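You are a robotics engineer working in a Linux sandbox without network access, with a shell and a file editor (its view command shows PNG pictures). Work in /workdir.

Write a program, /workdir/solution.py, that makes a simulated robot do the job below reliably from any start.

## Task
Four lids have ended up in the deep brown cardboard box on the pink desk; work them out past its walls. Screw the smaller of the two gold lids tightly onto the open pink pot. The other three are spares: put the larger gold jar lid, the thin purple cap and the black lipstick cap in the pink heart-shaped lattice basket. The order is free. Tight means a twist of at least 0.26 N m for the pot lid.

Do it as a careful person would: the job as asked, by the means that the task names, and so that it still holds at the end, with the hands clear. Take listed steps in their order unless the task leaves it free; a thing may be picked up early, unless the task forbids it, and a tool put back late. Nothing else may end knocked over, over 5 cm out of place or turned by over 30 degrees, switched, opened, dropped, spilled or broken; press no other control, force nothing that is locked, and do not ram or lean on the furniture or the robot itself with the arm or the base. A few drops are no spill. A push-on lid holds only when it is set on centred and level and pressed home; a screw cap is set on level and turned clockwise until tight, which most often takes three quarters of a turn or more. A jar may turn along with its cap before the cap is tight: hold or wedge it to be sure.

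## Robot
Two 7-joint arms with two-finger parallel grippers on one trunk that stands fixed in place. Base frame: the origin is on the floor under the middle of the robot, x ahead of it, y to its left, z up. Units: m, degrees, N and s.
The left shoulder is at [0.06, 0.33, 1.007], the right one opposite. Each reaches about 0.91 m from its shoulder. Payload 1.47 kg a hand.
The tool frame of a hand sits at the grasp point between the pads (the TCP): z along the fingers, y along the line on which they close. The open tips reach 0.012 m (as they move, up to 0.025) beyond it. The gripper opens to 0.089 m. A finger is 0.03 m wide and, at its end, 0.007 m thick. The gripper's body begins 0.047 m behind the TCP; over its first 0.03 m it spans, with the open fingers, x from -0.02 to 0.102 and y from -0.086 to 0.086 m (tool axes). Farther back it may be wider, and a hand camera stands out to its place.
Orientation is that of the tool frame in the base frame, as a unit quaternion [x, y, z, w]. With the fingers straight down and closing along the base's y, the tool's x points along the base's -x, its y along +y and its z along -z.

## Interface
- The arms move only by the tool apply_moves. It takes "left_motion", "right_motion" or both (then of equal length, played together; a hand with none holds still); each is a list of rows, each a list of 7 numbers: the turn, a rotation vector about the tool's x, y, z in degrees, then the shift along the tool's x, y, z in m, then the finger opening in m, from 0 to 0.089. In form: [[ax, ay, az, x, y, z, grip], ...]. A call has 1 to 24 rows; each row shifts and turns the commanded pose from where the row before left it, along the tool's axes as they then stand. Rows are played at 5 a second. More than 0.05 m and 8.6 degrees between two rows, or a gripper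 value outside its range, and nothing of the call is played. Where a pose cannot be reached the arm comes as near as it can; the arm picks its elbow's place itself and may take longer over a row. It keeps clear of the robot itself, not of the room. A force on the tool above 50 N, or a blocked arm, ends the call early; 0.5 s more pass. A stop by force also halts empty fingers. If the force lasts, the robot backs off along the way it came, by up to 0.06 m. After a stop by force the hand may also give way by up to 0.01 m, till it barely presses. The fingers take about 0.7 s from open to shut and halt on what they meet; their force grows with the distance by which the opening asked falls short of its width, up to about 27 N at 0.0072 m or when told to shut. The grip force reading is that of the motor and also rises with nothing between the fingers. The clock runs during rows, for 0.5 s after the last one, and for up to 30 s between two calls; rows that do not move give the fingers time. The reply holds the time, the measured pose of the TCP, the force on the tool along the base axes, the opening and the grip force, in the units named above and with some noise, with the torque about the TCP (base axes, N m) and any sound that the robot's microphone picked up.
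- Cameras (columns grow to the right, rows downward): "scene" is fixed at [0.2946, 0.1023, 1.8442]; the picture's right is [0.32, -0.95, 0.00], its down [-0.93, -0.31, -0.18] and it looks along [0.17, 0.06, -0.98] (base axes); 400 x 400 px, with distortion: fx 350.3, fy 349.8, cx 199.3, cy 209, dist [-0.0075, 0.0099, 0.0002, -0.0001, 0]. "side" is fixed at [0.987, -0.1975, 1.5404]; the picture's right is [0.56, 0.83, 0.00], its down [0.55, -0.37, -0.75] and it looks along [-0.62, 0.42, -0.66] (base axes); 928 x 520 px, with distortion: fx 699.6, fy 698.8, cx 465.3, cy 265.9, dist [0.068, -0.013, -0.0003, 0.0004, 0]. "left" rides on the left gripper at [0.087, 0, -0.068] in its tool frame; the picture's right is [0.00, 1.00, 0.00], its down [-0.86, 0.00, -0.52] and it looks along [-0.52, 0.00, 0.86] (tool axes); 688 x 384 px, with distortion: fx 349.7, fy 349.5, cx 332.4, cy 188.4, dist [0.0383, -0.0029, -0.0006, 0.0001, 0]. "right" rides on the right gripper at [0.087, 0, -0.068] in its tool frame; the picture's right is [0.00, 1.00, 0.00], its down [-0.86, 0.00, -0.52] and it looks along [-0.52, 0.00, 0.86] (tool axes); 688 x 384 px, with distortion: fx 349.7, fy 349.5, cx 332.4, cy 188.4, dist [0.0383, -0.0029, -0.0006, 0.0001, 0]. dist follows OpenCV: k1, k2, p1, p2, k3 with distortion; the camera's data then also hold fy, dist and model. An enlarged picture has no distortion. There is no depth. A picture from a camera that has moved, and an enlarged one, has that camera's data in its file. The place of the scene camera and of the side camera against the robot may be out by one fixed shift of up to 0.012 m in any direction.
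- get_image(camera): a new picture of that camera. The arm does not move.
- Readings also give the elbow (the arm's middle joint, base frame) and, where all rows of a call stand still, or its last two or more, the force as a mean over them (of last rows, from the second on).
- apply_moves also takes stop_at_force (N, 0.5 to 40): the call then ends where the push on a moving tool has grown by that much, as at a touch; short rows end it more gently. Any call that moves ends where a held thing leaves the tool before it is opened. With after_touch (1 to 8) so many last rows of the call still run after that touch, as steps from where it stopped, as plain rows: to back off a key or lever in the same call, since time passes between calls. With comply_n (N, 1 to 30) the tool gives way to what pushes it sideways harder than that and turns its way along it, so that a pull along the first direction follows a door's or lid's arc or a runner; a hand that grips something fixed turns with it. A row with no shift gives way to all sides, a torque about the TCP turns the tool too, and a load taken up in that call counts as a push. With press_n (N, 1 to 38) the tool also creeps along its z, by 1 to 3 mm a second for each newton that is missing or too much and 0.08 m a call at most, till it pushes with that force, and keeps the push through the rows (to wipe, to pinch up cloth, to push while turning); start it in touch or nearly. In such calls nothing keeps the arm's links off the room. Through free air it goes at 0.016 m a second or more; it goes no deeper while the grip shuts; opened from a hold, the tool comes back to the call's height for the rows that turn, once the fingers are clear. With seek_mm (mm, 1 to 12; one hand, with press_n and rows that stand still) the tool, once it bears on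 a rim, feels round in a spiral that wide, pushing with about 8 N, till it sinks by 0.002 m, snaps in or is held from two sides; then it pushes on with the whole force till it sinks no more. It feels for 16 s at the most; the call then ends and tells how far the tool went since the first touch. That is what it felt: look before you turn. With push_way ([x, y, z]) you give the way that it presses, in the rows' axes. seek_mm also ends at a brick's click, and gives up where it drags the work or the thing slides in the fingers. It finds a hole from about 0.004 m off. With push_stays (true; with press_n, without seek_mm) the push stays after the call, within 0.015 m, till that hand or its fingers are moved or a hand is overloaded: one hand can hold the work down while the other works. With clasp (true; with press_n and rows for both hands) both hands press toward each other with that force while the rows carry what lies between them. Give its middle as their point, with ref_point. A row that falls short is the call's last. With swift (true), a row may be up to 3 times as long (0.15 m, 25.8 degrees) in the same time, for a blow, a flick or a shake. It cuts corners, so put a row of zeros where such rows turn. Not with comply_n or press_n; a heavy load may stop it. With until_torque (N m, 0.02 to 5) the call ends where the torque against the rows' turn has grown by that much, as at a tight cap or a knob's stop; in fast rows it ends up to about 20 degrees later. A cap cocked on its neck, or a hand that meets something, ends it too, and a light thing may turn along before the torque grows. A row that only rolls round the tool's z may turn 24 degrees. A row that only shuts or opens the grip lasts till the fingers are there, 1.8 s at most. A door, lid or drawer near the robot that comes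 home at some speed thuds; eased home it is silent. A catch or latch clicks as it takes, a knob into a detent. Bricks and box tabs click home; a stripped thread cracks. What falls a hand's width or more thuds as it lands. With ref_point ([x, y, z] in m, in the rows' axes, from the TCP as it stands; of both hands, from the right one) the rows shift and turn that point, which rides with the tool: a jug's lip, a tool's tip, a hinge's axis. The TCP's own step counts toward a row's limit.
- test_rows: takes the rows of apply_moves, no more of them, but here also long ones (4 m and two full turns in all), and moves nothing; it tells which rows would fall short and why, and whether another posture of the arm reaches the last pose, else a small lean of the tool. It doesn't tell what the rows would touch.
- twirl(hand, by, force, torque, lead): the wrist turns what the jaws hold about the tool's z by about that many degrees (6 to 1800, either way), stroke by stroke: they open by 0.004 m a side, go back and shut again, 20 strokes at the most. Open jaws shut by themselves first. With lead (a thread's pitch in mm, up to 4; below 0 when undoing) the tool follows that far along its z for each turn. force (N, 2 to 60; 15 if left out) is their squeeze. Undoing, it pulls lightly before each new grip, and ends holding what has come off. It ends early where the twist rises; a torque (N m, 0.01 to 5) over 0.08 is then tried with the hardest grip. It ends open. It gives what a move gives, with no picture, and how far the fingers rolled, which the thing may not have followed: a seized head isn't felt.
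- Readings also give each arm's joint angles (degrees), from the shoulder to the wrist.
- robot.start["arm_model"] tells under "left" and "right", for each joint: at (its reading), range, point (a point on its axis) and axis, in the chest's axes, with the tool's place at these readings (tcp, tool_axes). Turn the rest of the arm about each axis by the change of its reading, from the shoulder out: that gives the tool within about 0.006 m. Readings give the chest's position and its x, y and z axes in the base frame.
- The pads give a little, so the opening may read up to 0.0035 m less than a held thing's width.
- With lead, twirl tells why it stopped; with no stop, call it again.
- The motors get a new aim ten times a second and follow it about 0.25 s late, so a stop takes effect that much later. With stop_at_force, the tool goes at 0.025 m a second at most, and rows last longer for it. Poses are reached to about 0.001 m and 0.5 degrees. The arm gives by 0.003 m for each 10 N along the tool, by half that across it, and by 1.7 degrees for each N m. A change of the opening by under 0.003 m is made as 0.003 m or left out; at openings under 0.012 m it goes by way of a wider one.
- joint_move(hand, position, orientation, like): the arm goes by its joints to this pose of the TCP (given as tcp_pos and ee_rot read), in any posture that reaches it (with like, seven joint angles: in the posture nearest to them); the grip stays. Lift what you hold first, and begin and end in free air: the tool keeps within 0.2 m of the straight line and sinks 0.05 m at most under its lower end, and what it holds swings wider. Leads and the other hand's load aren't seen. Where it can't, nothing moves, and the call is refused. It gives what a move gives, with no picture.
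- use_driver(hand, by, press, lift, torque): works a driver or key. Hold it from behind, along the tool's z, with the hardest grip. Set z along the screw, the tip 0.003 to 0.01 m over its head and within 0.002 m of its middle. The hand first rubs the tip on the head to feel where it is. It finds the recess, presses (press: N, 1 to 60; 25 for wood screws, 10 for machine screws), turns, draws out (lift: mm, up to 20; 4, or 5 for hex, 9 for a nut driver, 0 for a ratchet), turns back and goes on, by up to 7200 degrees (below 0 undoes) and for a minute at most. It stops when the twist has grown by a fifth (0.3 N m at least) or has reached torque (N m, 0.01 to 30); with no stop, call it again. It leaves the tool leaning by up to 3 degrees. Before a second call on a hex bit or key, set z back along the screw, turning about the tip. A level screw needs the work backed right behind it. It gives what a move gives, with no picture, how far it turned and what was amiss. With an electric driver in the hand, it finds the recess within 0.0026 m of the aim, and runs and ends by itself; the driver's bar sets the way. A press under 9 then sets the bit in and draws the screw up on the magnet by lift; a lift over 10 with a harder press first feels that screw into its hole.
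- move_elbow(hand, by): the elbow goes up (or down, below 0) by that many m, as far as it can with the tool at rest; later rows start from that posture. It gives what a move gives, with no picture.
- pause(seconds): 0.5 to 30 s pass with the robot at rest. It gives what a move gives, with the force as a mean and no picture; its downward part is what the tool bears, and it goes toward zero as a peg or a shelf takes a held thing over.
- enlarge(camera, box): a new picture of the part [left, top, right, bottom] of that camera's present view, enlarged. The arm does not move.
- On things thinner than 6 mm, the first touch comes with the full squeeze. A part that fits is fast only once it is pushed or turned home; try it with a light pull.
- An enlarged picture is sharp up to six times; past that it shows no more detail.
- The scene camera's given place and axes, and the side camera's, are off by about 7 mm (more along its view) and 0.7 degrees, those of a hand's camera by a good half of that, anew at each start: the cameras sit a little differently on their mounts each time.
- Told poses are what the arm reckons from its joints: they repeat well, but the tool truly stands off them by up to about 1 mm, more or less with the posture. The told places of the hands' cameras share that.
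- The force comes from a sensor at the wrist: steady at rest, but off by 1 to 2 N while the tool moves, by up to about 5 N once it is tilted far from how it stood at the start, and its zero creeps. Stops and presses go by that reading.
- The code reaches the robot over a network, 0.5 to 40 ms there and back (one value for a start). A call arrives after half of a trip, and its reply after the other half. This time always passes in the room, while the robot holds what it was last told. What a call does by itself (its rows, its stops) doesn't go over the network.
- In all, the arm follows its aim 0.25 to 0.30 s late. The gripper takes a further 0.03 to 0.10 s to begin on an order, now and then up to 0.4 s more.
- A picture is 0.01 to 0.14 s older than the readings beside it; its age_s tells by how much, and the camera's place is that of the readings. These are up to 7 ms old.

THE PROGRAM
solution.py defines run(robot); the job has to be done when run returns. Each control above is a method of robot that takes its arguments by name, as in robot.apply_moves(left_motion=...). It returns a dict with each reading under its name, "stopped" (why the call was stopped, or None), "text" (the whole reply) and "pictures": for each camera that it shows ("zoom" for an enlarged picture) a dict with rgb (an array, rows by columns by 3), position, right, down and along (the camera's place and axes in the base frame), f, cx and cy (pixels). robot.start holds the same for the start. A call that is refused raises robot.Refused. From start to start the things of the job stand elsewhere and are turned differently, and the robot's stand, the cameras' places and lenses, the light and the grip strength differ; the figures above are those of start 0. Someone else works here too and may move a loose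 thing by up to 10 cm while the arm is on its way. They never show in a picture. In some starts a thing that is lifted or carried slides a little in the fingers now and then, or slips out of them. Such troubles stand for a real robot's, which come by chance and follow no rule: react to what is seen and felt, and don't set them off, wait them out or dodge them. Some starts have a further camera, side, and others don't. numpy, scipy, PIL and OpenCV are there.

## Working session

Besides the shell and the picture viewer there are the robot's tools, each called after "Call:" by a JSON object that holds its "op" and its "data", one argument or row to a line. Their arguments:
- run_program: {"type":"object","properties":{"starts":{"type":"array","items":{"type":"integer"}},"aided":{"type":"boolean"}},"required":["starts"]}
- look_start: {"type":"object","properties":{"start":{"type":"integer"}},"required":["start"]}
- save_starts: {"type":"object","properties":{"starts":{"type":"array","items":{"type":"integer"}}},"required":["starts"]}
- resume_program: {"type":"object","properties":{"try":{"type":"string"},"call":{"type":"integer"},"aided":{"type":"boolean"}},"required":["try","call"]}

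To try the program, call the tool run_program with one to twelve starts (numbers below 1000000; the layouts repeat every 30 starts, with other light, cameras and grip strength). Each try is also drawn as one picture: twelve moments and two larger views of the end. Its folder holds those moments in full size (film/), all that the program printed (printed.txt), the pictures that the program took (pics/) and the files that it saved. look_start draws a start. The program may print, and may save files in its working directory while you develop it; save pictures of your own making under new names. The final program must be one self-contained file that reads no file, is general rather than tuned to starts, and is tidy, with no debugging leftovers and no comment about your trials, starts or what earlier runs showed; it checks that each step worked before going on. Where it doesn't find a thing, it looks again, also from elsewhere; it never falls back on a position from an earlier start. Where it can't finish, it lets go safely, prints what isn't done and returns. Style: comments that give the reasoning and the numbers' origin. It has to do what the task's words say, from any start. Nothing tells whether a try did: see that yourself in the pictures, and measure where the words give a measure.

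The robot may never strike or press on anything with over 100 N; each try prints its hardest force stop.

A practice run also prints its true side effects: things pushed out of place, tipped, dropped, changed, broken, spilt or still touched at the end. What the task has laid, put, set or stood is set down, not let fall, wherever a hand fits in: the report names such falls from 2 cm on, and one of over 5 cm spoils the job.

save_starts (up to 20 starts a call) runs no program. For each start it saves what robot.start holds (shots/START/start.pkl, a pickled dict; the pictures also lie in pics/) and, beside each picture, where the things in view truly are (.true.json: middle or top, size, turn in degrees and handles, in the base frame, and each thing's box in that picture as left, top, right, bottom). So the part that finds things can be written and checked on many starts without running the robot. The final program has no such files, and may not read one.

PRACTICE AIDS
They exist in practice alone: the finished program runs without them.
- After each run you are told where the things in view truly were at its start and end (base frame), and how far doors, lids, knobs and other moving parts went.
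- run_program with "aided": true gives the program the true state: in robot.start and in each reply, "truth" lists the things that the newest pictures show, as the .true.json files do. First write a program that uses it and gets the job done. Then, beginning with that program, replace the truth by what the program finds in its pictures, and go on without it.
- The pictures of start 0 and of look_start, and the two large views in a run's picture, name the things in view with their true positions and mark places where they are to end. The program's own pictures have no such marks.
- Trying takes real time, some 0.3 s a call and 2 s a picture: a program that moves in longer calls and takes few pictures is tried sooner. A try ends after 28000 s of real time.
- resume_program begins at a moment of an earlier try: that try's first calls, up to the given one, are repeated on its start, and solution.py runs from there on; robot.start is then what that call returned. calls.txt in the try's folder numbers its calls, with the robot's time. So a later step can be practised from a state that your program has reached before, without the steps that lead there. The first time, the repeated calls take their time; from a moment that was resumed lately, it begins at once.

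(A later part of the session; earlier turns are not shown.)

```bash
cd /workdir; cat dev/src/40_arm.py dev/src/50_desk.py
```

```text
# ---------------------------------------------------------------------------- one arm

MAX_ROWS = 24
TOUCH = 3.0  # N: just over the 1 to 2 N by which the force reading is off while the tool moves
# The hand camera in the tool frame: its place, and its right, down and viewing axes as columns.
CAMERA_PLACE = np.array([0.087, 0.0, -0.068])
CAMERA_AXES = np.array([[0.0, -0.856, -0.517], [1.0, 0.0, 0.0], [0.0, -0.517, 0.856]])


class Setback(Exception):
    """A step did not work out. The hands are made safe, and it is tried again from a new look."""


class Impasse(Setback):
    """Trying again would not help."""


@dataclass
class Hold:
    """A thing in the fingers, with its centre and its axes in the tool frame."""

    thing: Cylinder
    offset: np.ndarray
    axes: np.ndarray
    width: float
    origin: tuple = None  # the tool pose at which it was taken

    def shape(self):
        return self.offset + self.thing.surface() @ self.axes.T


def blend(start, goal, spin, step, step_degrees):
    """Poses along a straight line. The tool's z swings over directly, which keeps the wrist within reach,
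    while the hand spins round it by `spin`, which may be the long way."""
    (pos_a, rot_a), (pos_b, rot_b) = start, goal
    swing = swing_between(rot_a, rot_b)
    angle = np.hypot(spin, np.degrees(np.linalg.norm(swing)))
    count = int(max(np.linalg.norm(pos_b - pos_a) / step, angle / step_degrees)) + 1
    return [(pos_a + s * (pos_b - pos_a), Rotation.from_rotvec(s * swing).as_matrix() @ rot_a @ turn(Z, s * spin))
            for s in np.arange(1, count + 1) / count]


class Arm:
    def __init__(self, robot, readings, name):
        self.robot, self.readings, self.name = robot, readings, name
        model = robot.start["arm_model"][name]
        joints, along = np.array(model["point"]), np.array(model["tool_axes"][2])
        self.shoulder = joints[0] + robot.start["chest position"]
        self.span = np.linalg.norm(joints[3] - joints[0]) + np.linalg.norm(joints[5] - joints[3])
        self.wrist_back = (model["tcp"] - joints[5]) @ along
        self.wrist_aside = np.linalg.norm(np.cross(model["tcp"] - joints[5], along))
        self.roll_sign = np.sign(model["axis"][6] @ along)
        self.grip = FULL_OPENING
        self.hold = None
        self.mount, self.cast = np.zeros(6), None  # its camera's errors of place and of colour
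        self.failed = []  # tool poses that proved blocked or out of reach

    def read(self, what):
        return np.array(self.readings[f"{self.name}_{what}"])

    @property
    def pos(self):
        return self.read("tcp_pos")

    @property
    def rot(self):
        return Rotation.from_quat(self.read("ee_rot")).as_matrix()

    def stretch(self, pos, rot):
        """By how much a tool pose takes the arm nearer than 2 cm to its full length."""
        along = rot[..., 2]
        wrist = pos - self.wrist_back * along - self.shoulder
        needed = np.hypot(np.linalg.norm(np.cross(wrist, along), axis=-1) - self.wrist_aside, (wrist * along).sum(-1))
        return np.maximum(needed - self.span + 0.02, 0)

    def reaches(self, point):
        """Whether the upright hand can take something there."""
        return self.stretch(point + 0.02 * Z, FINGERS_DOWN) < 0.015

    def above(self, pos, rot, height):
        """The place at this height over a tool pose, drawn in toward the shoulder if it is out of reach."""
        high = at_height(pos, max(height, pos[2]))
        return high - 1.2 * self.stretch(high, rot) * heading(bearing(high - self.shoulder))

    def strain(self, pos, rot):
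        """What speaks against a tool pose: a stretched arm, a last joint near its end, a like pose that has failed."""
        stretch, roll = self.stretch(pos, rot), self.roll(pos, rot)
        strain = (25 * stretch**2 + 10 * np.maximum(stretch - 0.012, 0)
                  + 0.00002 * np.maximum(np.abs(roll) - 110, 0) + 0.0002 * np.maximum(roll - 180, 0))
        for old_pos, old_rot in self.failed:
            strain = strain + 0.01 * (apart(pos, old_pos) < 0.02) * np.maximum(1 - angle_between(rot, old_rot) / 30, 0)
        return strain

    def rows(self, poses):
        rows = []
        for (pos_a, rot_a), (pos_b, rot_b) in zip([(self.pos, self.rot)] + poses, poses):
            spin = Rotation.from_matrix(rot_a.T @ rot_b).as_rotvec(degrees=True)
            rows.append([*spin.tolist(), *(rot_a.T @ (pos_b - pos_a)).tolist(), float(self.grip)])
        return rows

    def still(self, count):
        return [[0.0] * 6 + [float(self.grip)]] * count

    def play(self, rows, **options):
        """Tells whether a stop that was asked for ended the rows; any other stop is a setback."""
        for first in range(0, len(rows), MAX_ROWS):
            self.readings.update(self.robot.apply_moves(**{self.name + "_motion": rows[first:first + MAX_ROWS]}, **options))
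            self.check_hold()
            if "asked" in (self.readings["stopped"] or ""):
                return True
            if self.readings["stopped"]:
                raise Setback(self.readings["stopped"])
        return False

    def grips(self, width):
        """The pads give by up to 3.5 mm."""
        return -0.005 < self.read("gripper_width") - width < 0.003

    def check_hold(self):
        if self.hold:
            thing = self.hold.thing
            thing.centre = self.pos + self.rot @ self.hold.offset
            if not self.grips(self.hold.width):
                self.hold = thing.upturned = None
                raise Setback(f"the {thing.name} slipped out of the fingers")

        self.grip, self.hold = opening, None
        self.play(self.still(3))

    def glide(self, pos, rot=None, step=0.03, **options):
        """A short straight move."""
        rot = self.rot if rot is None else rot
        poses = blend((self.pos, self.rot), (pos, rot), spin_between(self.rot, rot), step, 8.0)
        return self.play(self.rows(poses) + self.still(2), **options)

    def roll(self, pos, rot):
        """About what the last joint reads at a pose: 0 with the camera on the hand's far side."""
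        return 25 + wrap(self.roll_sign * (bearing(pos - self.shoulder) - bearing(rot[..., 1]) - 90) - 25)

    def legs(self, stops):
        """(start, goal, spin) for each stop. Past 150 degrees either way the arm spares its last joint by
        swinging the elbow: inward at the upper end, outward and into the room at the lower one. So each
        turn goes the way round that keeps the joint between -155 and 205 degrees."""
        start, joint = (self.pos, self.rot), self.read("joint angles")[6]
        legs, roll = [], joint + wrap(self.roll(*start) - joint)
        for goal in stops:
            spin, new_roll = spin_between(start[1], goal[1]), self.roll(*goal)
            sweep = wrap(bearing(goal[0] - self.shoulder) - bearing(start[0] - self.shoulder))
            if abs(spin) > 1:
                spin += 360 * round((self.roll_sign * (new_roll - roll) - sweep - spin) / 360)
            legs.append((start, goal, spin))
            start, roll = goal, roll + self.roll_sign * (sweep + spin)
        return legs

    def raise_elbow(self):
        self.readings.update(self.robot.move_elbow(hand=self.name, by=0.15))

    def travel(self, pos, rot, height, then=()):
        """Go up to `height`, over and down to a pose, if the arm can also go on from there to the poses `then`.
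        Tells whether it could."""
        elbow = self.read("elbow") - self.shoulder
        outward = elbow @ heading(bearing(self.pos - self.shoulder) + 90) * np.sign(self.shoulder[1])
        if outward > 0.1 or elbow[2] < 0.05:  # turns of the hand let the elbow drift
            self.raise_elbow()
        stops = [(self.above(self.pos, self.rot, height), self.rot)] if self.pos[2] < height - 0.003 else []
        stops += [(self.above(pos, rot, height), rot)] * bool(pos[2] < height - 0.003) + [(pos, rot)]
        legs = self.legs(stops + list(then))
        trial = self.rows([pose for leg in legs for pose in blend(*leg, 1.0, 60.0)])
        if self.robot.test_rows(**{self.name + "_motion": trial}).get(self.name + " hand would fall short"):
            return False
        self.play(self.rows([pose for leg in legs[:len(stops)] for pose in blend(*leg, 0.04, 8.0)]) + self.still(1))
        return np.linalg.norm(self.pos - pos) < 0.006

    def park(self):
        """High in front of its own shoulder, where it is out of the other arm's way and off the desk."""
        place = self.shoulder + [0.28, 0.0, 0.19]
        if np.linalg.norm(self.pos - place) > 0.01:
            self.travel(place, hand_rotation(180), self.shoulder[2])

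    def look(self):
        """A picture without the parts that the fingers and what they hold cover."""
        picture = Picture(self.robot.get_image(camera=self.name)["pictures"][self.name], self.cast).correct(self.mount)
        finger = finger_shape(round(float(self.read("gripper_width")), 3))
        for shape in [finger, finger * [1, -1, 1]] + ([self.hold.shape()] if self.hold else []):
            picture.hide(self.pos + shape @ self.rot.T)
        return picture

    def view(self, target, distance, height, side=0.0, slant=0.0):
        """A picture with the target in its middle, or None if that is out of reach. The camera rides on the
        hand's far side, which leans the wrist toward the robot; for a far target it leans further.
        A load hides the picture's lower half, so then the target is put in the middle of the upper one."""
        out = bearing(target - self.shoulder)
        for back in (0, 10, 20, 30, 40):
            axes = turn(heading(out - 90), back) @ turn(Z, out + side) @ turn(Y, slant) @ np.c_[-Y, -X, -Z]
            rot = Rotation.from_matrix(axes @ turn(X, -14 * bool(self.hold)) @ CAMERA_AXES.T).as_matrix()
            pos = target - distance * axes[:, 2] - rot @ CAMERA_PLACE
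            pos[2] = max(pos[2], height - 0.02)
            if self.strain(pos, rot) < 0.015 and self.travel(pos, rot, height):
                return self.look()
        return None
# ---------------------------------------------------------------------------- what is on the desk

SEEN = 0.5          # true outlines score 0.55 to 0.95, chance ones up to 0.45
CLEAR = 0.7         # no wrong pose of the right thing scores this much from above
BOX_SEEN = 0.4      # its outline runs past things of like colour, and scores less
BASKET_SEEN = 0.3   # its true edges score 0.35 to 0.55, chance ones up to 0.25
STILL_THERE = 0.6   # this share of those scores is enough at the very place where a thing was before
SEAT_DEPTH = 0.007  # the lid drops this far over the pot's neck before the threads meet


class DeskTop:
    """The desk as the first pictures show it. As an obstacle it stands for the other things on it. Their height
    is a guess, so the hand keeps off them by choice, but never gives up because of them."""

    STEP, CELLS = 0.005, 241

    def __init__(self, pictures, box):
        foot = box.centre - box.length / 2 * Z
        points = level_grid(foot, self.STEP * (self.CELLS // 2), self.STEP)
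        self.origin, self.top = points[0], foot[2] + 0.035
        pictures = [picture.split(np.vstack([box.rim(), box.rim() - box.length * Z]))[1] for picture in pictures]
        bare = coloured(pictures, "desk", points, 0.08) | (box.inset(points) > -0.02)
        parts, _ = ndimage.label(ndimage.binary_closing(bare.reshape(self.CELLS, -1), np.ones((3, 3))))  # over its trim line
        bare = parts == parts[self.CELLS // 2, self.CELLS // 2]
        self.extent = cv2.fillConvexPoly(np.zeros(bare.shape), cv2.convexHull(cv2.findNonZero(bare.astype(np.uint8))), 1)
        self.distances = (ndimage.distance_transform_edt(bare) - ndimage.distance_transform_edt(~bare)) * self.STEP

    def lookup(self, table, points):
        cells = (points - self.origin)[..., 1::-1].reshape(-1, 2) / self.STEP
        return ndimage.map_coordinates(table, cells.T, order=1).reshape(points.shape[:-1])

    def bears(self, points):
        return self.lookup(self.extent, points) > 0.5

    def free(self, points):
        """The level distance from the nearest edge or other thing; below zero on one."""
        return self.lookup(self.distances, points)

    def gap(self, points):
        gap = outside(self.free(points), points[..., 2] - self.top)
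        return np.maximum(gap, 0.03 * gap)


class Desk:
    """Where things are, kept up to date from the hands' cameras."""

    def __init__(self, robot):
        self.robot, self.readings = robot, dict(robot.start)
        self.arms = [Arm(robot, self.readings, name) for name in ("left", "right")]
        self.box, self.basket = Box(), Basket()
        self.pot = Cylinder("pot", "white", 0.060, 0.044, coloured_width=0.047)
        self.pot_lid = Cylinder("pot lid", "gold", 0.061, 0.014)
        self.jar_lid = Cylinder("jar lid", "gold", 0.082, 0.014)
        self.caps = [Cylinder("purple cap", "purple", 0.016, 0.059), Cylinder("lipstick cap", "black", 0.022, 0.042)]
        self.things = [self.box, self.basket, self.pot, self.pot_lid, self.jar_lid, *self.caps]
        self.top = self.level = None  # the desk top's map and its z
        self.lid_on_pot = False

    @property
    def clear_height(self):
        """A TCP height from which fingers and load pass over all that stands on the desk."""
        return self.level + 0.23

    def other(self, arm):
        return self.arms[arm is self.arms[0]]

    def nearest(self, point):
        return min(self.arms, key=lambda arm: apart(arm.shoulder, point))

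    @property
    def basket_arm(self):
        return self.arms[0] if self.basket.centre is None else self.nearest(self.basket.centre)

    def known(self, *but):
        return [thing for thing in self.things if thing.axes is not None and thing not in but]

    def round(self, thing):
        """What is in the way of a hand at this thing."""
        on_bare_desk = self.box.inset(thing.centre) < 0 < self.top.free(thing.centre)
        others = [Walls(other, thing.centre) if isinstance(other, Container) else other for other in self.known(thing)]
        return others + [self.top] * bool(on_bare_desk)

    def felt(self, thing, height):
        """A touch a little off the expected height corrects the desk's level; further up, the thing lies on something."""
        on_floor = height < 0.005
        self.level += height * on_floor
        for moved in self.known() if on_floor else [thing]:
            moved.centre = moved.centre + height * Z

    def bare_place(self):
        """The middle of a patch of plain desk that both arms can reach."""
        points = level_grid(at_height(self.box.centre, self.level), 0.3, 0.005)
        free = [-thing.inset(points) if isinstance(thing, Container) else thing.gap(points) for thing in self.known()]
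        free = np.minimum(np.min(np.array(free) - 0.02, axis=0), self.top.free(points)).clip(max=0.07)
        return points[np.argmax(free - sum(arm.stretch(points + 0.03 * Z, FINGERS_DOWN) for arm in self.arms) / 2)]

    def places(self, thing, middle, reach):
        """Points round `middle` on whatever would bear the thing there."""
        points = level_grid(at_height(middle, self.level), reach, 0.004)
        for base in self.known(thing):
            if isinstance(base, Container):
                points[base.inset(points) > 0, 2] += base.FLOOR
            elif base is self.pot or base.flat and base.radius > thing.radius and thing is not self.pot:
                points[apart(points, base.centre) < base.radius, 2] = base.top - SEAT_DEPTH * (base is self.pot)
        if thing is self.pot_lid and self.lid_on_pot:  # the two may have been moved together
            return np.vstack([points, points[points[:, 2] == self.level] + (self.pot.length - SEAT_DEPTH) * Z])
        return points

    def settle(self, thing, axes):
        """Note where a thing that was let go comes to rest: on its end or its side, on what lies under it."""
        upright = thing.flat or abs(axes[2, 2]) > 0.7
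        rise = thing.length / 2 if upright else thing.radius
        put(thing, np.r_[self.places(thing, thing.centre, 0)[-1] + rise * Z, bearing(axes[:, 2]), 90 * (not upright)])

    def spot(self, picture, thing, middle, reach):
        """The best pose of a lid, a cap or the pot, and its score. What is in the box only shows through its top."""
        through, rest = picture.split(self.box.rim())
        pose, score = None, 0.0
        if thing.axes is not None:
            pose, score = spot_again([through if self.box.inset(thing.centre) > 0 else rest], thing)
            if score > CLEAR:
                return pose, score
            if score > SEEN * STILL_THERE:
                middle, reach = thing.centre, 0.04
        places = self.places(thing, middle, reach)
        fresh = spot_cylinder([through], thing, places[self.box.inset(places) > 0])
        if fresh[1] <= SEEN:
            wanted = (self.box.inset(places) < 0) & self.top.bears(places)
            if thing.colour == "black":  # other things have black patches too, most of all on their sides
                in_basket = self.basket.axes is not None and self.basket.inset(places) > 0
                steep = apart(places, picture.place) < 0.6 * (picture.place[2] - self.level)
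                wanted &= in_basket | (steep & (self.top.free(places) > 0.004))
            fresh = spot_cylinder([rest], thing, places[wanted])
        return fresh if fresh[1] > max(SEEN, score + 0.05) else (pose, score)

    def see(self, picture, thing, middle, reach):
        """Look for a thing within `reach` of a point, and note its place if it shows."""
        if thing is self.basket:
            needed, (pose, score) = BASKET_SEEN, spot_basket([picture], thing, at_height(middle, self.level), reach)
        elif thing is self.box:
            middles = level_grid(at_height(middle, self.level + thing.length / 2), reach, 0.015)
            needed, (pose, score) = BOX_SEEN, spot_box([picture], thing, middles, [0.008, 0.008, 0, 4, 0], 0.0002)
        else:
            needed, (pose, score) = SEEN, self.spot(picture, thing, middle, reach)
        if score <= needed:  # if it is partly hidden, the older place is the better one
            return score > needed * STILL_THERE and thing.axes is not None and apart(pose, thing.centre) < 0.007
        put(thing, pose)
        if thing is self.pot_lid:
            self.lid_on_pot = pose[2] > self.level + self.pot.length - SEAT_DEPTH
            if self.lid_on_pot:
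                put(self.pot, np.r_[pose[:2], self.level + self.pot.length / 2, 0, 0])
        return True

    def view(self, arm, target, distance=0.28, **angles):
        self.other(arm).park()
        return arm.view(at_height(target, self.level + 0.045), distance, self.clear_height, **angles)

    def survey(self):
        """Find the box, measure each hand camera's errors over it, and take a first look at everything."""
        pictures = [Picture(data) for data in self.robot.start["pictures"].values()]
        box_pose = self.find_box(pictures)
        put(self.box, box_pose)
        self.level = box_pose[2] - self.box.length / 2
        views = [picture for arm in self.arms for picture in self.calibrate(arm)]
        box_pose, _ = climb(functools.partial(outline_score, views, self.box), box_pose, [0.008, 0.008, 0.008, 4, 0])
        put(self.box, box_pose)
        self.level = box_pose[2] - self.box.length / 2
        self.top = DeskTop(views, self.box)
        for thing in (self.jar_lid, self.pot_lid, *self.caps, self.pot):
            reach = 0.4 if thing is self.pot else 0.12
            pose, score = best_of([self.spot(picture, thing, self.box.centre, reach) for picture in views])
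            if score > SEEN:
                put(thing, pose)

    def find_box(self, pictures):
        """Anywhere in front of the robot, at any usual table height; the arms may be hiding it at first."""
        middles = np.vstack([level_grid(np.array([0.6, 0, z]), 0.6, 0.025) for z in np.arange(0.66, 1.0, 0.04)])
        for _ in range(3):
            pose, score = spot_box(pictures, self.box, middles, [0.016, 0.016, 0.016, 8, 0], 0.004)
            if score > 0.28:
                return pose
            for arm in self.arms:
                arm.park()
            pictures = [Picture(self.robot.get_image(camera=name)["pictures"][name]) for name in self.robot.start["pictures"]]
        raise Setback("no camera shows the box")

    def calibrate(self, arm):
        """Views of one patch from many sides fix most of the mount's error, views of other patches the rest."""
        aside = 0.1 * np.sign(arm.shoulder[1]) * Y
        patch = self.box.centre + aside
        views = [self.view(arm, self.box.centre)]
        views += [self.view(arm, patch, 0.34, side=side, slant=slant)
                  for side, slant in ((-70, -15), (-70, 25), (0, 0), (70, 25), (70, -15))]
        views = [picture for picture in views + [self.view(arm, patch + aside - 0.1 * X, 0.3)] if picture]
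        if len(views) < 4:
            raise Setback(f"the {arm.name} camera cannot be brought over the desk")
        arm.cast = np.median([picture.cast for picture in views], axis=0)
        arm.mount = mounting_error(views, at_height(patch, self.level))
        for picture in views:
            picture.cast = arm.cast
            picture.correct(arm.mount)
        return views

    def look_for(self, arm, thing, looks):
        """Try (arm, place, distance, side, slant) looks until the thing shows; note its neighbours' places too."""
        for looker, place, distance, side, slant in looks:
            picture = self.view(looker, place, distance, side=side, slant=slant)
            if picture is None:
                continue
            if thing is not self.box and apart(self.box.centre, place) < 0.16:
                self.see(picture, self.box, self.box.centre, 0.12)
            if not self.see(picture, thing, place, 0.3):
                continue
            if distance > 0.3 or apart(thing.centre, place) > 0.05:  # only believed if it also shows from right above
                place, thing.axes = thing.centre, None
                picture = self.view(arm, place) or self.view(self.other(arm), place) or picture
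                if not self.see(picture, thing, place, 0.04):
                    continue
            for other in self.known(thing, self.box):
                if apart(other.centre, place) < 0.16 and not (other is self.pot and self.lid_on_pot):
                    self.see(picture, other, other.centre, 0.12)
            return True
        return False

    def revisit(self, arm, thing):
        """Look at a thing's last place from above; glare or a wall may hide it, so then from two other sides."""
        return self.look_for(arm, thing, [(arm, thing.centre, 0.28, side, slant) for side, slant in ((0, 0), (70, 20), (-70, 20))])

    def locate(self, arm, thing):
        """Look at a thing, and search the desk for it if it is gone."""
        if thing.centre is not None and self.revisit(arm, thing):
            return
        thing.axes = None
        places = [] if thing is self.basket else [base.centre for base in self.known() if isinstance(base, Container)]
        places += [self.box.centre + [x, y, 0] for y in (0.25, 0, -0.2) for x in (0.12, -0.12)]
        if not self.look_for(arm, thing, [(self.nearest(place), place, 0.36, side, slant)
                                          for side, slant in ((0, 0), (60, 20)) for place in places]):
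            raise Impasse(f"the {thing.name} is not to be seen on the desk")
```

```bash
cd /workdir; cat dev/src/60_job.py
```

```text
# ---------------------------------------------------------------------------- the job

TRIES = 4           # at a step in one round; a step that fails is tried again after the others
ROUNDS = 2
ENOUGH_ROOM = 0.006
RAISED = 0.025      # a thing may lie this high on top of another
GRIP_HEIGHT = 0.0145  # of the TCP over the pot lid's middle: the pads cover its side and stay off the pot
POT_WEIGHT = 0.8    # N: half of what the pot weighs, and four times the reading's noise at rest
SNUG = 0.15         # N m: five times the torque reading's noise
TIGHT = 0.26
TWIST_AIM = 0.38    # N m: well over what is asked, since the reading is off by a few hundredths


class Job:
    def __init__(self, robot):
        self.desk = Desk(robot)
        self.turned = 0.0  # degrees by which the lid has been screwed on
        self.box_place = None  # where the box stood at first

    def begin(self):
        self.desk.survey()
        self.box_place = self.desk.box.centre

    def go(self, arm, pos, rot, then=None):
        box, height = self.desk.box, self.desk.clear_height
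        if arm.hold and box.inset(arm.pos) > 0:  # just over the walls: a load that slips has less far to fall
            height = box.top + 0.02 + np.linalg.norm(arm.hold.shape(), axis=1).max()
        if not arm.travel(pos, rot, height, [] if then is None else [(then, rot)]):
            arm.failed.append((pos if then is None else then, rot))
            raise Setback(f"the {arm.name} arm cannot take up the planned pose")

    def hover(self, arm, thing, planner):
        """Stop above the planned pose for a last look; plan anew as long as something turns out to have moved."""
        desk, confirmed = self.desk, False
        for _ in range(4):
            plan, before = planner(), (thing.centre, thing.axes)
            if plan.room < -0.002:
                raise Setback(f"the hand has no room at the {thing.name}")
            # Taller things stand further from the box.
            height = desk.clear_height if desk.box.inset(thing.centre) < -0.13 else max(desk.level + 0.14, plan.pos[2] + 0.06)
            self.go(arm, arm.above(plan.pos, plan.rot, height), plan.rot, then=plan.pos)
            if desk.see(arm.look(), thing, thing.centre, 0.12) and np.linalg.norm(thing.centre - before[0]) < 0.006:
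                plan.pos = plan.pos + at_height(thing.centre - before[0], 0)
                return plan
            if confirmed:  # it shows from above, but a wall or a finger hides it from here
                thing.centre, thing.axes = before
                return plan
            desk.locate(arm, thing)
            confirmed = np.linalg.norm(thing.centre - before[0]) < 0.004
        raise Setback(f"the {thing.name} is not where it was seen")

    def feel_down(self, arm, pos, rot, depth):
        """Lower the hand gently to `depth` under a pose. Gives the height over the pose at which it touched."""
        touched = arm.glide(pos + 0.012 * Z, rot, stop_at_force=TOUCH)
        if touched or arm.glide(pos - depth * Z, rot, step=0.002, stop_at_force=TOUCH):
            return arm.pos[2] - pos[2]
        return None

    def slide(self, arm, thing, leans):
        """Draw a thing away from the walls with the shut fingertips on its top. That also tells which way up a lid lies."""
        desk = self.desk
        if apart(desk.box.centre, self.box_place) > 0.03:
            raise Impasse("the box goes along with what is drawn over its floor")

        def planner():
            way = plan_grasp(arm, thing, desk.round(thing), leans, SLACK).way
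            return (plan_slide if thing.flat else plan_roll)(arm, thing, way, desk.round(thing))

        plan = self.hover(arm, thing, planner)
        arm.set_grip(0.0)
        height = self.feel_down(arm, plan.pos, plan.rot, 0.006 + thing.length * thing.flat)
        # An early touch may be a wall, which must not be dragged, unless the hand had room to spare.
        if height is None or height > (RAISED if plan.room > ENOUGH_ROOM else 0.006):
            arm.failed.append((plan.pos, plan.rot))
            raise Setback(f"the fingertips did not come down on the {thing.name}")
        if thing.flat:
            thing.upturned = height < -thing.length / 2
            if not thing.upturned:
                desk.felt(thing, height)
        press = {"press_n": 6 if thing.flat else 3, "push_way": (-plan.rot[2]).tolist()}
        arm.play(arm.still(3), **press)
        arm.glide(arm.pos + plan.way, step=0.005, **press)
        thing.centre = thing.centre + at_height(plan.way, 0) * (SLIDE_SHARE if thing.flat else 0.5)
        self.withdraw(arm)

    def withdraw(self, arm):
        if arm.pos[2] < self.desk.level + 0.13:
            arm.glide(at_height(arm.pos, self.desk.level + 0.14))
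        if arm.hold is None and arm.grip < FULL_OPENING:
            arm.set_grip(FULL_OPENING)

    def pick(self, arm, thing, leans):
        desk = self.desk

        def planner(slack=0.0):
            return plan_grasp(arm, thing, desk.round(thing), leans, slack)

        for _ in range(6):
            gap = planner().room
            unfelt = thing is desk.pot_lid and thing.upturned is None
            if not unfelt and (gap > ENOUGH_ROOM or not thing.low or planner(SLACK).room < gap + 0.002):
                break
            self.slide(arm, thing, leans)
            desk.locate(arm, thing)
        plan = self.hover(arm, thing, planner)
        arm.set_grip(opening_for(plan.width))
        try:
            if thing.low:
                # Touching the floor shows that both fingers are beside the thing. They grow as they shut.
                rise = FLOOR_GAP + (linkage(plan.width)[1] - linkage(arm.grip)[1]) * -plan.rot[2, 2]
                height = self.feel_down(arm, plan.pos - rise * Z, plan.rot, 0.006)
                if height is None or height > RAISED:
                    raise Setback(f"the fingers did not get down beside the {thing.name}")
                desk.felt(thing, height)
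                arm.glide(plan.pos + height * Z, plan.rot)
            elif self.feel_down(arm, plan.pos, plan.rot, 0) is not None:
                raise Setback(f"the fingers did not get down beside the {thing.name}")
            self.take(arm, thing, plan.width)
        except Setback:
            arm.failed.append((plan.pos, plan.rot))
            thing.axes = None
            raise
        self.withdraw(arm)

    def take(self, arm, thing, width):
        arm.set_grip(0.0)
        axes, thing.axes = thing.axes, None
        if not arm.grips(width):
            arm.set_grip(opening_for(width))
            raise Setback(f"the fingers missed the {thing.name}")
        offset = (thing.centre - arm.pos) @ arm.rot * [1, 0, 1]  # the pads centre it between them
        arm.hold = Hold(thing, offset, arm.rot.T @ axes, width, (arm.pos, arm.rot))

    def let_go(self, arm):
        hold = arm.hold
        arm.set_grip(release_opening(hold.width))
        self.desk.settle(hold.thing, arm.rot @ hold.axes)
        self.withdraw(arm)

    def set_aside(self, arm):
        """Set the held thing down on the desk where both arms can reach it."""
        plan = plan_setting_down(arm, self.desk.bare_place(), self.desk.known())
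        arm.hold.origin = (plan.pos, plan.rot)
        self.put_back(arm)

    def stow(self, thing):
        """Done once a picture shows the thing in the basket."""
        desk, basket = self.desk, self.desk.basket
        if basket.axes is None:
            desk.locate(desk.basket_arm, basket)
        arm = desk.basket_arm
        desk.locate(arm if thing.centre is None or arm.reaches(thing.centre) else desk.nearest(thing.centre), thing)
        if basket.inset(thing.centre) > 0:
            return
        if not arm.reaches(thing.centre) and desk.other(arm).reaches(thing.centre):
            self.pick(desk.other(arm), thing, (0, 0, 35) if thing.flat else (-30, 0, 35))
            self.set_aside(desk.other(arm))
            desk.locate(arm, thing)
        # To reach a far basket the hand leans back. It takes a cap with that much lean, to set it down upright;
        # the lid has to hang steeper then, since the leaning hand takes up more of the basket's width.
        back = np.degrees(arm.stretch(basket.centre + 0.08 * Z, FINGERS_DOWN) / arm.wrist_back)
        self.pick(arm, thing, np.array([-2, 0, 8]) + LID_TILT + 1.3 * back if thing.flat else (-30, -back, 35))
        # It may stop a little early, having slid down in the fingers; much earlier, something is in the way.
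        for allowed in (0.018, 0.018, 0.04):
            plan = self.hover(arm, basket, lambda: plan_stowing(arm, basket, desk.known(basket)))
            arm.glide(at_height(plan.pos, desk.level + 0.21), plan.rot)
            self.feel_down(arm, plan.pos, plan.rot, 0.015)
            if arm.pos[2] < plan.pos[2] + allowed:
                break
            arm.failed.append((plan.pos, plan.rot))
        else:
            raise Setback(f"the {thing.name} did not go down into the basket")
        self.let_go(arm)
        # Let go between the walls, it can only be in the basket, even if the lattice hides it.
        if desk.revisit(arm, thing) and basket.inset(thing.centre) < 0:
            raise Setback(f"the {thing.name} is not in the basket")

    def turn_over(self, giver):
        """Pass the held lid to the other hand, which comes from the opposite side with its fingers crosswise.
        That is done over the box, which would catch it."""
        desk, hold, taker = self.desk, giver.hold, self.desk.other(giver)
        place = at_height(desk.box.centre, desk.clear_height)
        giving, taking = (hand_rotation(90 * np.sign(arm.shoulder[1]), 90) @ turn(Z, 45) for arm in (giver, taker))
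        pos = place - taking @ (hold.offset * Z)
        self.go(giver, place - giving @ hold.offset, giving)
        try:
            taker.set_grip(opening_for(hold.width))
            self.go(taker, pos - 0.06 * taking[:, 2], taking, then=pos)
            if taker.glide(pos, taking, stop_at_force=TOUCH):
                raise Setback("the other hand did not get round the lid")
            giver.check_hold()
            hold.thing.axes = giving @ hold.axes
            self.take(taker, hold.thing, hold.width)
            taker.hold.origin, hold.thing.upturned = hold.origin, False
        finally:
            free = giver if taker.hold else taker
            free.set_grip(FULL_OPENING)
            free.glide(free.pos - 0.08 * free.rot[:, 2])
            free.park()

    def seat_lid(self, arm):
        """Set the held lid over the neck. It has 2 mm of play there; further off, one side of it stops on the
        rim, and the wrist's torque tells which side and so which way it has to go."""
        desk, pot, lid = self.desk, self.desk.pot, self.desk.pot_lid
        plan = self.hover(arm, pot, lambda: plan_stroke(arm, lid, at_height(pot.centre, pot.top + GRIP_HEIGHT), desk.known(pot)))
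        pos = at_height(pot.centre, pot.top - SEAT_DEPTH + lid.length / 2) - plan.rot @ arm.hold.offset
        arm.glide(pos + 0.022 * Z, plan.rot)
        free_force, free_torque = arm.read("wrist_force"), arm.read("wrist_torque")
        for _ in range(8):
            if not arm.glide(pos - 0.006 * Z, plan.rot, step=0.003, stop_at_force=TOUCH):
                raise Setback("the lid did not meet the pot")
            arm.play(arm.still(4), press_n=4)
            low = arm.pos
            contact = np.cross(arm.read("wrist_force") - free_force, arm.read("wrist_torque") - free_torque)
            if low[2] > pos[2] + SEAT_DEPTH / 2:
                # A lid that has slid down in the fingers stops early too, but it lifts the pot with it.
                arm.glide(low + 0.007 * Z, plan.rot)
                if arm.read("wrist_force")[2] > free_force[2] - POT_WEIGHT:
                    pos = pos + 0.002 * heading(bearing(contact))
                    arm.glide(at_height(pos, arm.pos[2]), plan.rot)
                    continue
                arm.glide(low, plan.rot)
            arm.set_grip(release_opening(lid.width))
            lid.centre, lid.axes = at_height(lid.centre, pot.top), np.eye(3)
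            pot.centre, desk.lid_on_pot, self.turned = at_height(lid.centre, pot.centre[2]), True, 0.0
            return
        lid.upturned = None
        raise Setback("the lid did not drop over the neck")

    def grip_lid(self, arm, plan):
        """Take hold of the lid on the standing pot."""
        lid = self.desk.pot_lid
        arm.set_grip(opening_for(lid.width))
        if self.feel_down(arm, plan.pos, plan.rot, 0) is not None:
            raise Setback("the fingers did not get down beside the pot lid")
        self.take(arm, lid, lid.width)

    def run_down(self, arm):
        """One long stroke on the desk. Pressed down with 8 N the pot stays put against the thread's drag of
        0.04 N m; the stroke ends before the lid is snug, at about 240 degrees."""
        desk, pot, lid = self.desk, self.desk.pot, self.desk.pot_lid

        def planner():
            return plan_stroke(arm, lid, at_height(lid.centre, pot.top + GRIP_HEIGHT), desk.known(pot, lid))

        plan = planner() if arm.grip < FULL_OPENING else self.hover(arm, lid, planner)
        self.grip_lid(arm, plan)
        start = arm.read("joint angles")[6]
        arm.play(arm.still(2) + [[0, 0, 10, 0, 0, 0, 0]] * min(max(plan.way // 10, 2), 20) + arm.still(1), press_n=8, until_torque=SNUG)
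        self.turned += max(abs(arm.read("joint angles")[6] - start), 1)
        self.let_go(arm)

    def tighten(self):
        """The desk cannot hold the pot against the last twist, so the other hand does."""
        desk, pot, lid = self.desk, self.desk.pot, self.desk.pot_lid
        # The holder's elbow goes low and wide, so by choice it is the arm on the side without the basket.
        turner = desk.basket_arm
        if not turner.reaches(pot.centre + 0.12 * Z):
            turner = desk.other(turner)
        holder = desk.other(turner)
        holder.park()
        plan = self.hover(turner, lid, lambda: plan_tightening(turner, holder, pot, at_height(lid.centre, pot.top + GRIP_HEIGHT), desk.known(pot, lid)))
        lifted, holding = plan.way
        out = -holding.rot[:, 2]
        free = turner.read("wrist_force")[2]
        self.grip_lid(turner, plan)
        holder.set_grip(opening_for(pot.width))
        self.go(holder, holding.pos + 0.15 * out, holding.rot, then=holding.pos + 0.12 * out)
        holder.raise_elbow()
        turner.glide(plan.pos + 0.012 * Z, plan.rot)
        if turner.read("wrist_force")[2] > free - POT_WEIGHT:
            holder.park()
            self.turned, desk.lid_on_pot, lid.upturned = 0.0, False, None
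            self.set_aside(turner)
            raise Setback("the thread has not taken")
        turner.glide(plan.pos + LIFT * Z, plan.rot)
        turner.glide(lifted.pos, lifted.rot)
        try:
            holder.glide(holding.pos + 0.04 * out, holding.rot)
            if holder.glide(holding.pos, holding.rot, stop_at_force=TOUCH + 1):
                raise Setback("the holding hand did not get round the pot")
            holder.set_grip(0.0)
            if not holder.grips(pot.width):
                raise Setback("the holding hand missed the pot")
            twist = self.twist(turner, lifted)
        finally:
            holder.set_grip(opening_for(pot.width))
            holder.glide(holding.pos + 0.12 * out, holding.rot)
        self.put_back(turner)
        holder.park()
        if twist < TIGHT + 0.04:
            raise Setback(f"the twist only reached {twist:.2f} N m")

    def regrip(self, arm, start):
        """Open, go back to the start of the stroke and shut. Gives the wrist's torque with open fingers."""
        hold = arm.hold
        arm.set_grip(release_opening(hold.width))
        arm.glide(start.pos, start.rot)
        rest = arm.read("wrist_torque")
        arm.set_grip(0.0)
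        arm.hold = hold
        arm.check_hold()
        return rest

    def twist(self, arm, start):
        """Turn the lid stroke by stroke until it is snug, then in small steps. Gives the twist reached."""
        rest, twist = self.regrip(arm, start), 0.0
        for _ in range(10):
            if twist < SNUG:
                arm.play([[0, 0, 4, 0, 0, 0, 0]] * int(TWIST_RANGE / 4), until_torque=SNUG)
            while spin_between(start.rot, arm.rot) < TWIST_RANGE - 2 and twist < TWIST_AIM:
                arm.play([[0, 0, 3, 0, 0, 0, 0]] + arm.still(2))
                twist = (rest - arm.read("wrist_torque")) @ start.rot[:, 2]
            self.turned += spin_between(start.rot, arm.rot)
            rest = self.regrip(arm, start)
            if twist > TWIST_AIM:
                break
        return twist

    def close_pot(self):
        desk = self.desk
        arm = desk.other(desk.basket_arm)
        desk.locate(arm, desk.pot_lid)
        if not arm.reaches(desk.pot_lid.centre):
            arm = desk.nearest(desk.pot_lid.centre)
        if not desk.lid_on_pot:
            self.pick(arm, desk.pot_lid, (0, 0, 0))
            if desk.pot_lid.upturned:
                self.turn_over(arm)
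                arm = desk.other(arm)
            if desk.pot.axes is None:
                desk.locate(arm, desk.pot)
            self.seat_lid(arm)
        if not self.turned:
            self.run_down(arm)
        self.tighten()

    def put_back(self, arm):
        pos, rot = arm.hold.origin
        if apart(arm.pos, pos) < 0.06:
            arm.glide(at_height(pos, max(arm.pos[2], pos[2] + LIFT)), rot)
        else:
            self.go(arm, at_height(pos, self.desk.level + 0.14), rot)
        self.feel_down(arm, pos, rot, 0.01)
        self.let_go(arm)

    def make_safe(self):
        """Set down what is held, if possible where it was taken from, and lift the hands."""
        troubles = (Setback, self.desk.robot.Refused)
        for arm in self.desk.arms:
            with contextlib.suppress(*troubles):
                if arm.hold:
                    self.put_back(arm)
            with contextlib.suppress(*troubles):
                if arm.hold:
                    arm.glide(at_height(arm.pos, self.desk.level), stop_at_force=TOUCH)
                    self.let_go(arm)
            with contextlib.suppress(*troubles):
                self.withdraw(arm)

    def attempt(self, what, step):
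        for _ in range(TRIES):
            try:
                step()
                return True
            except Exception as trouble:  # whatever it was, the hands are made safe and the rest of the job goes on
                print(f"{what}: {trouble}")
                self.make_safe()
                if isinstance(trouble, Impasse):
                    break
        return False


def run(robot):
    job = Job(robot)
    desk = job.desk
    # The jar lid goes first, to lie flat in the basket; the purple cap's shaded side could pass for the black cap.
    steps = {f"put the {thing.name} in the basket": functools.partial(job.stow, thing) for thing in (desk.jar_lid, *desk.caps)}
    steps["screw the lid onto the pot"] = job.close_pot
    if job.attempt("survey the desk", job.begin):
        for _ in range(ROUNDS):
            steps = {what: step for what, step in steps.items() if not job.attempt(what, step)}
    for arm in desk.arms:
        job.attempt(f"move the {arm.name} hand clear", arm.park)
    for what in steps:
        print(f"NOT DONE: {what}")
```

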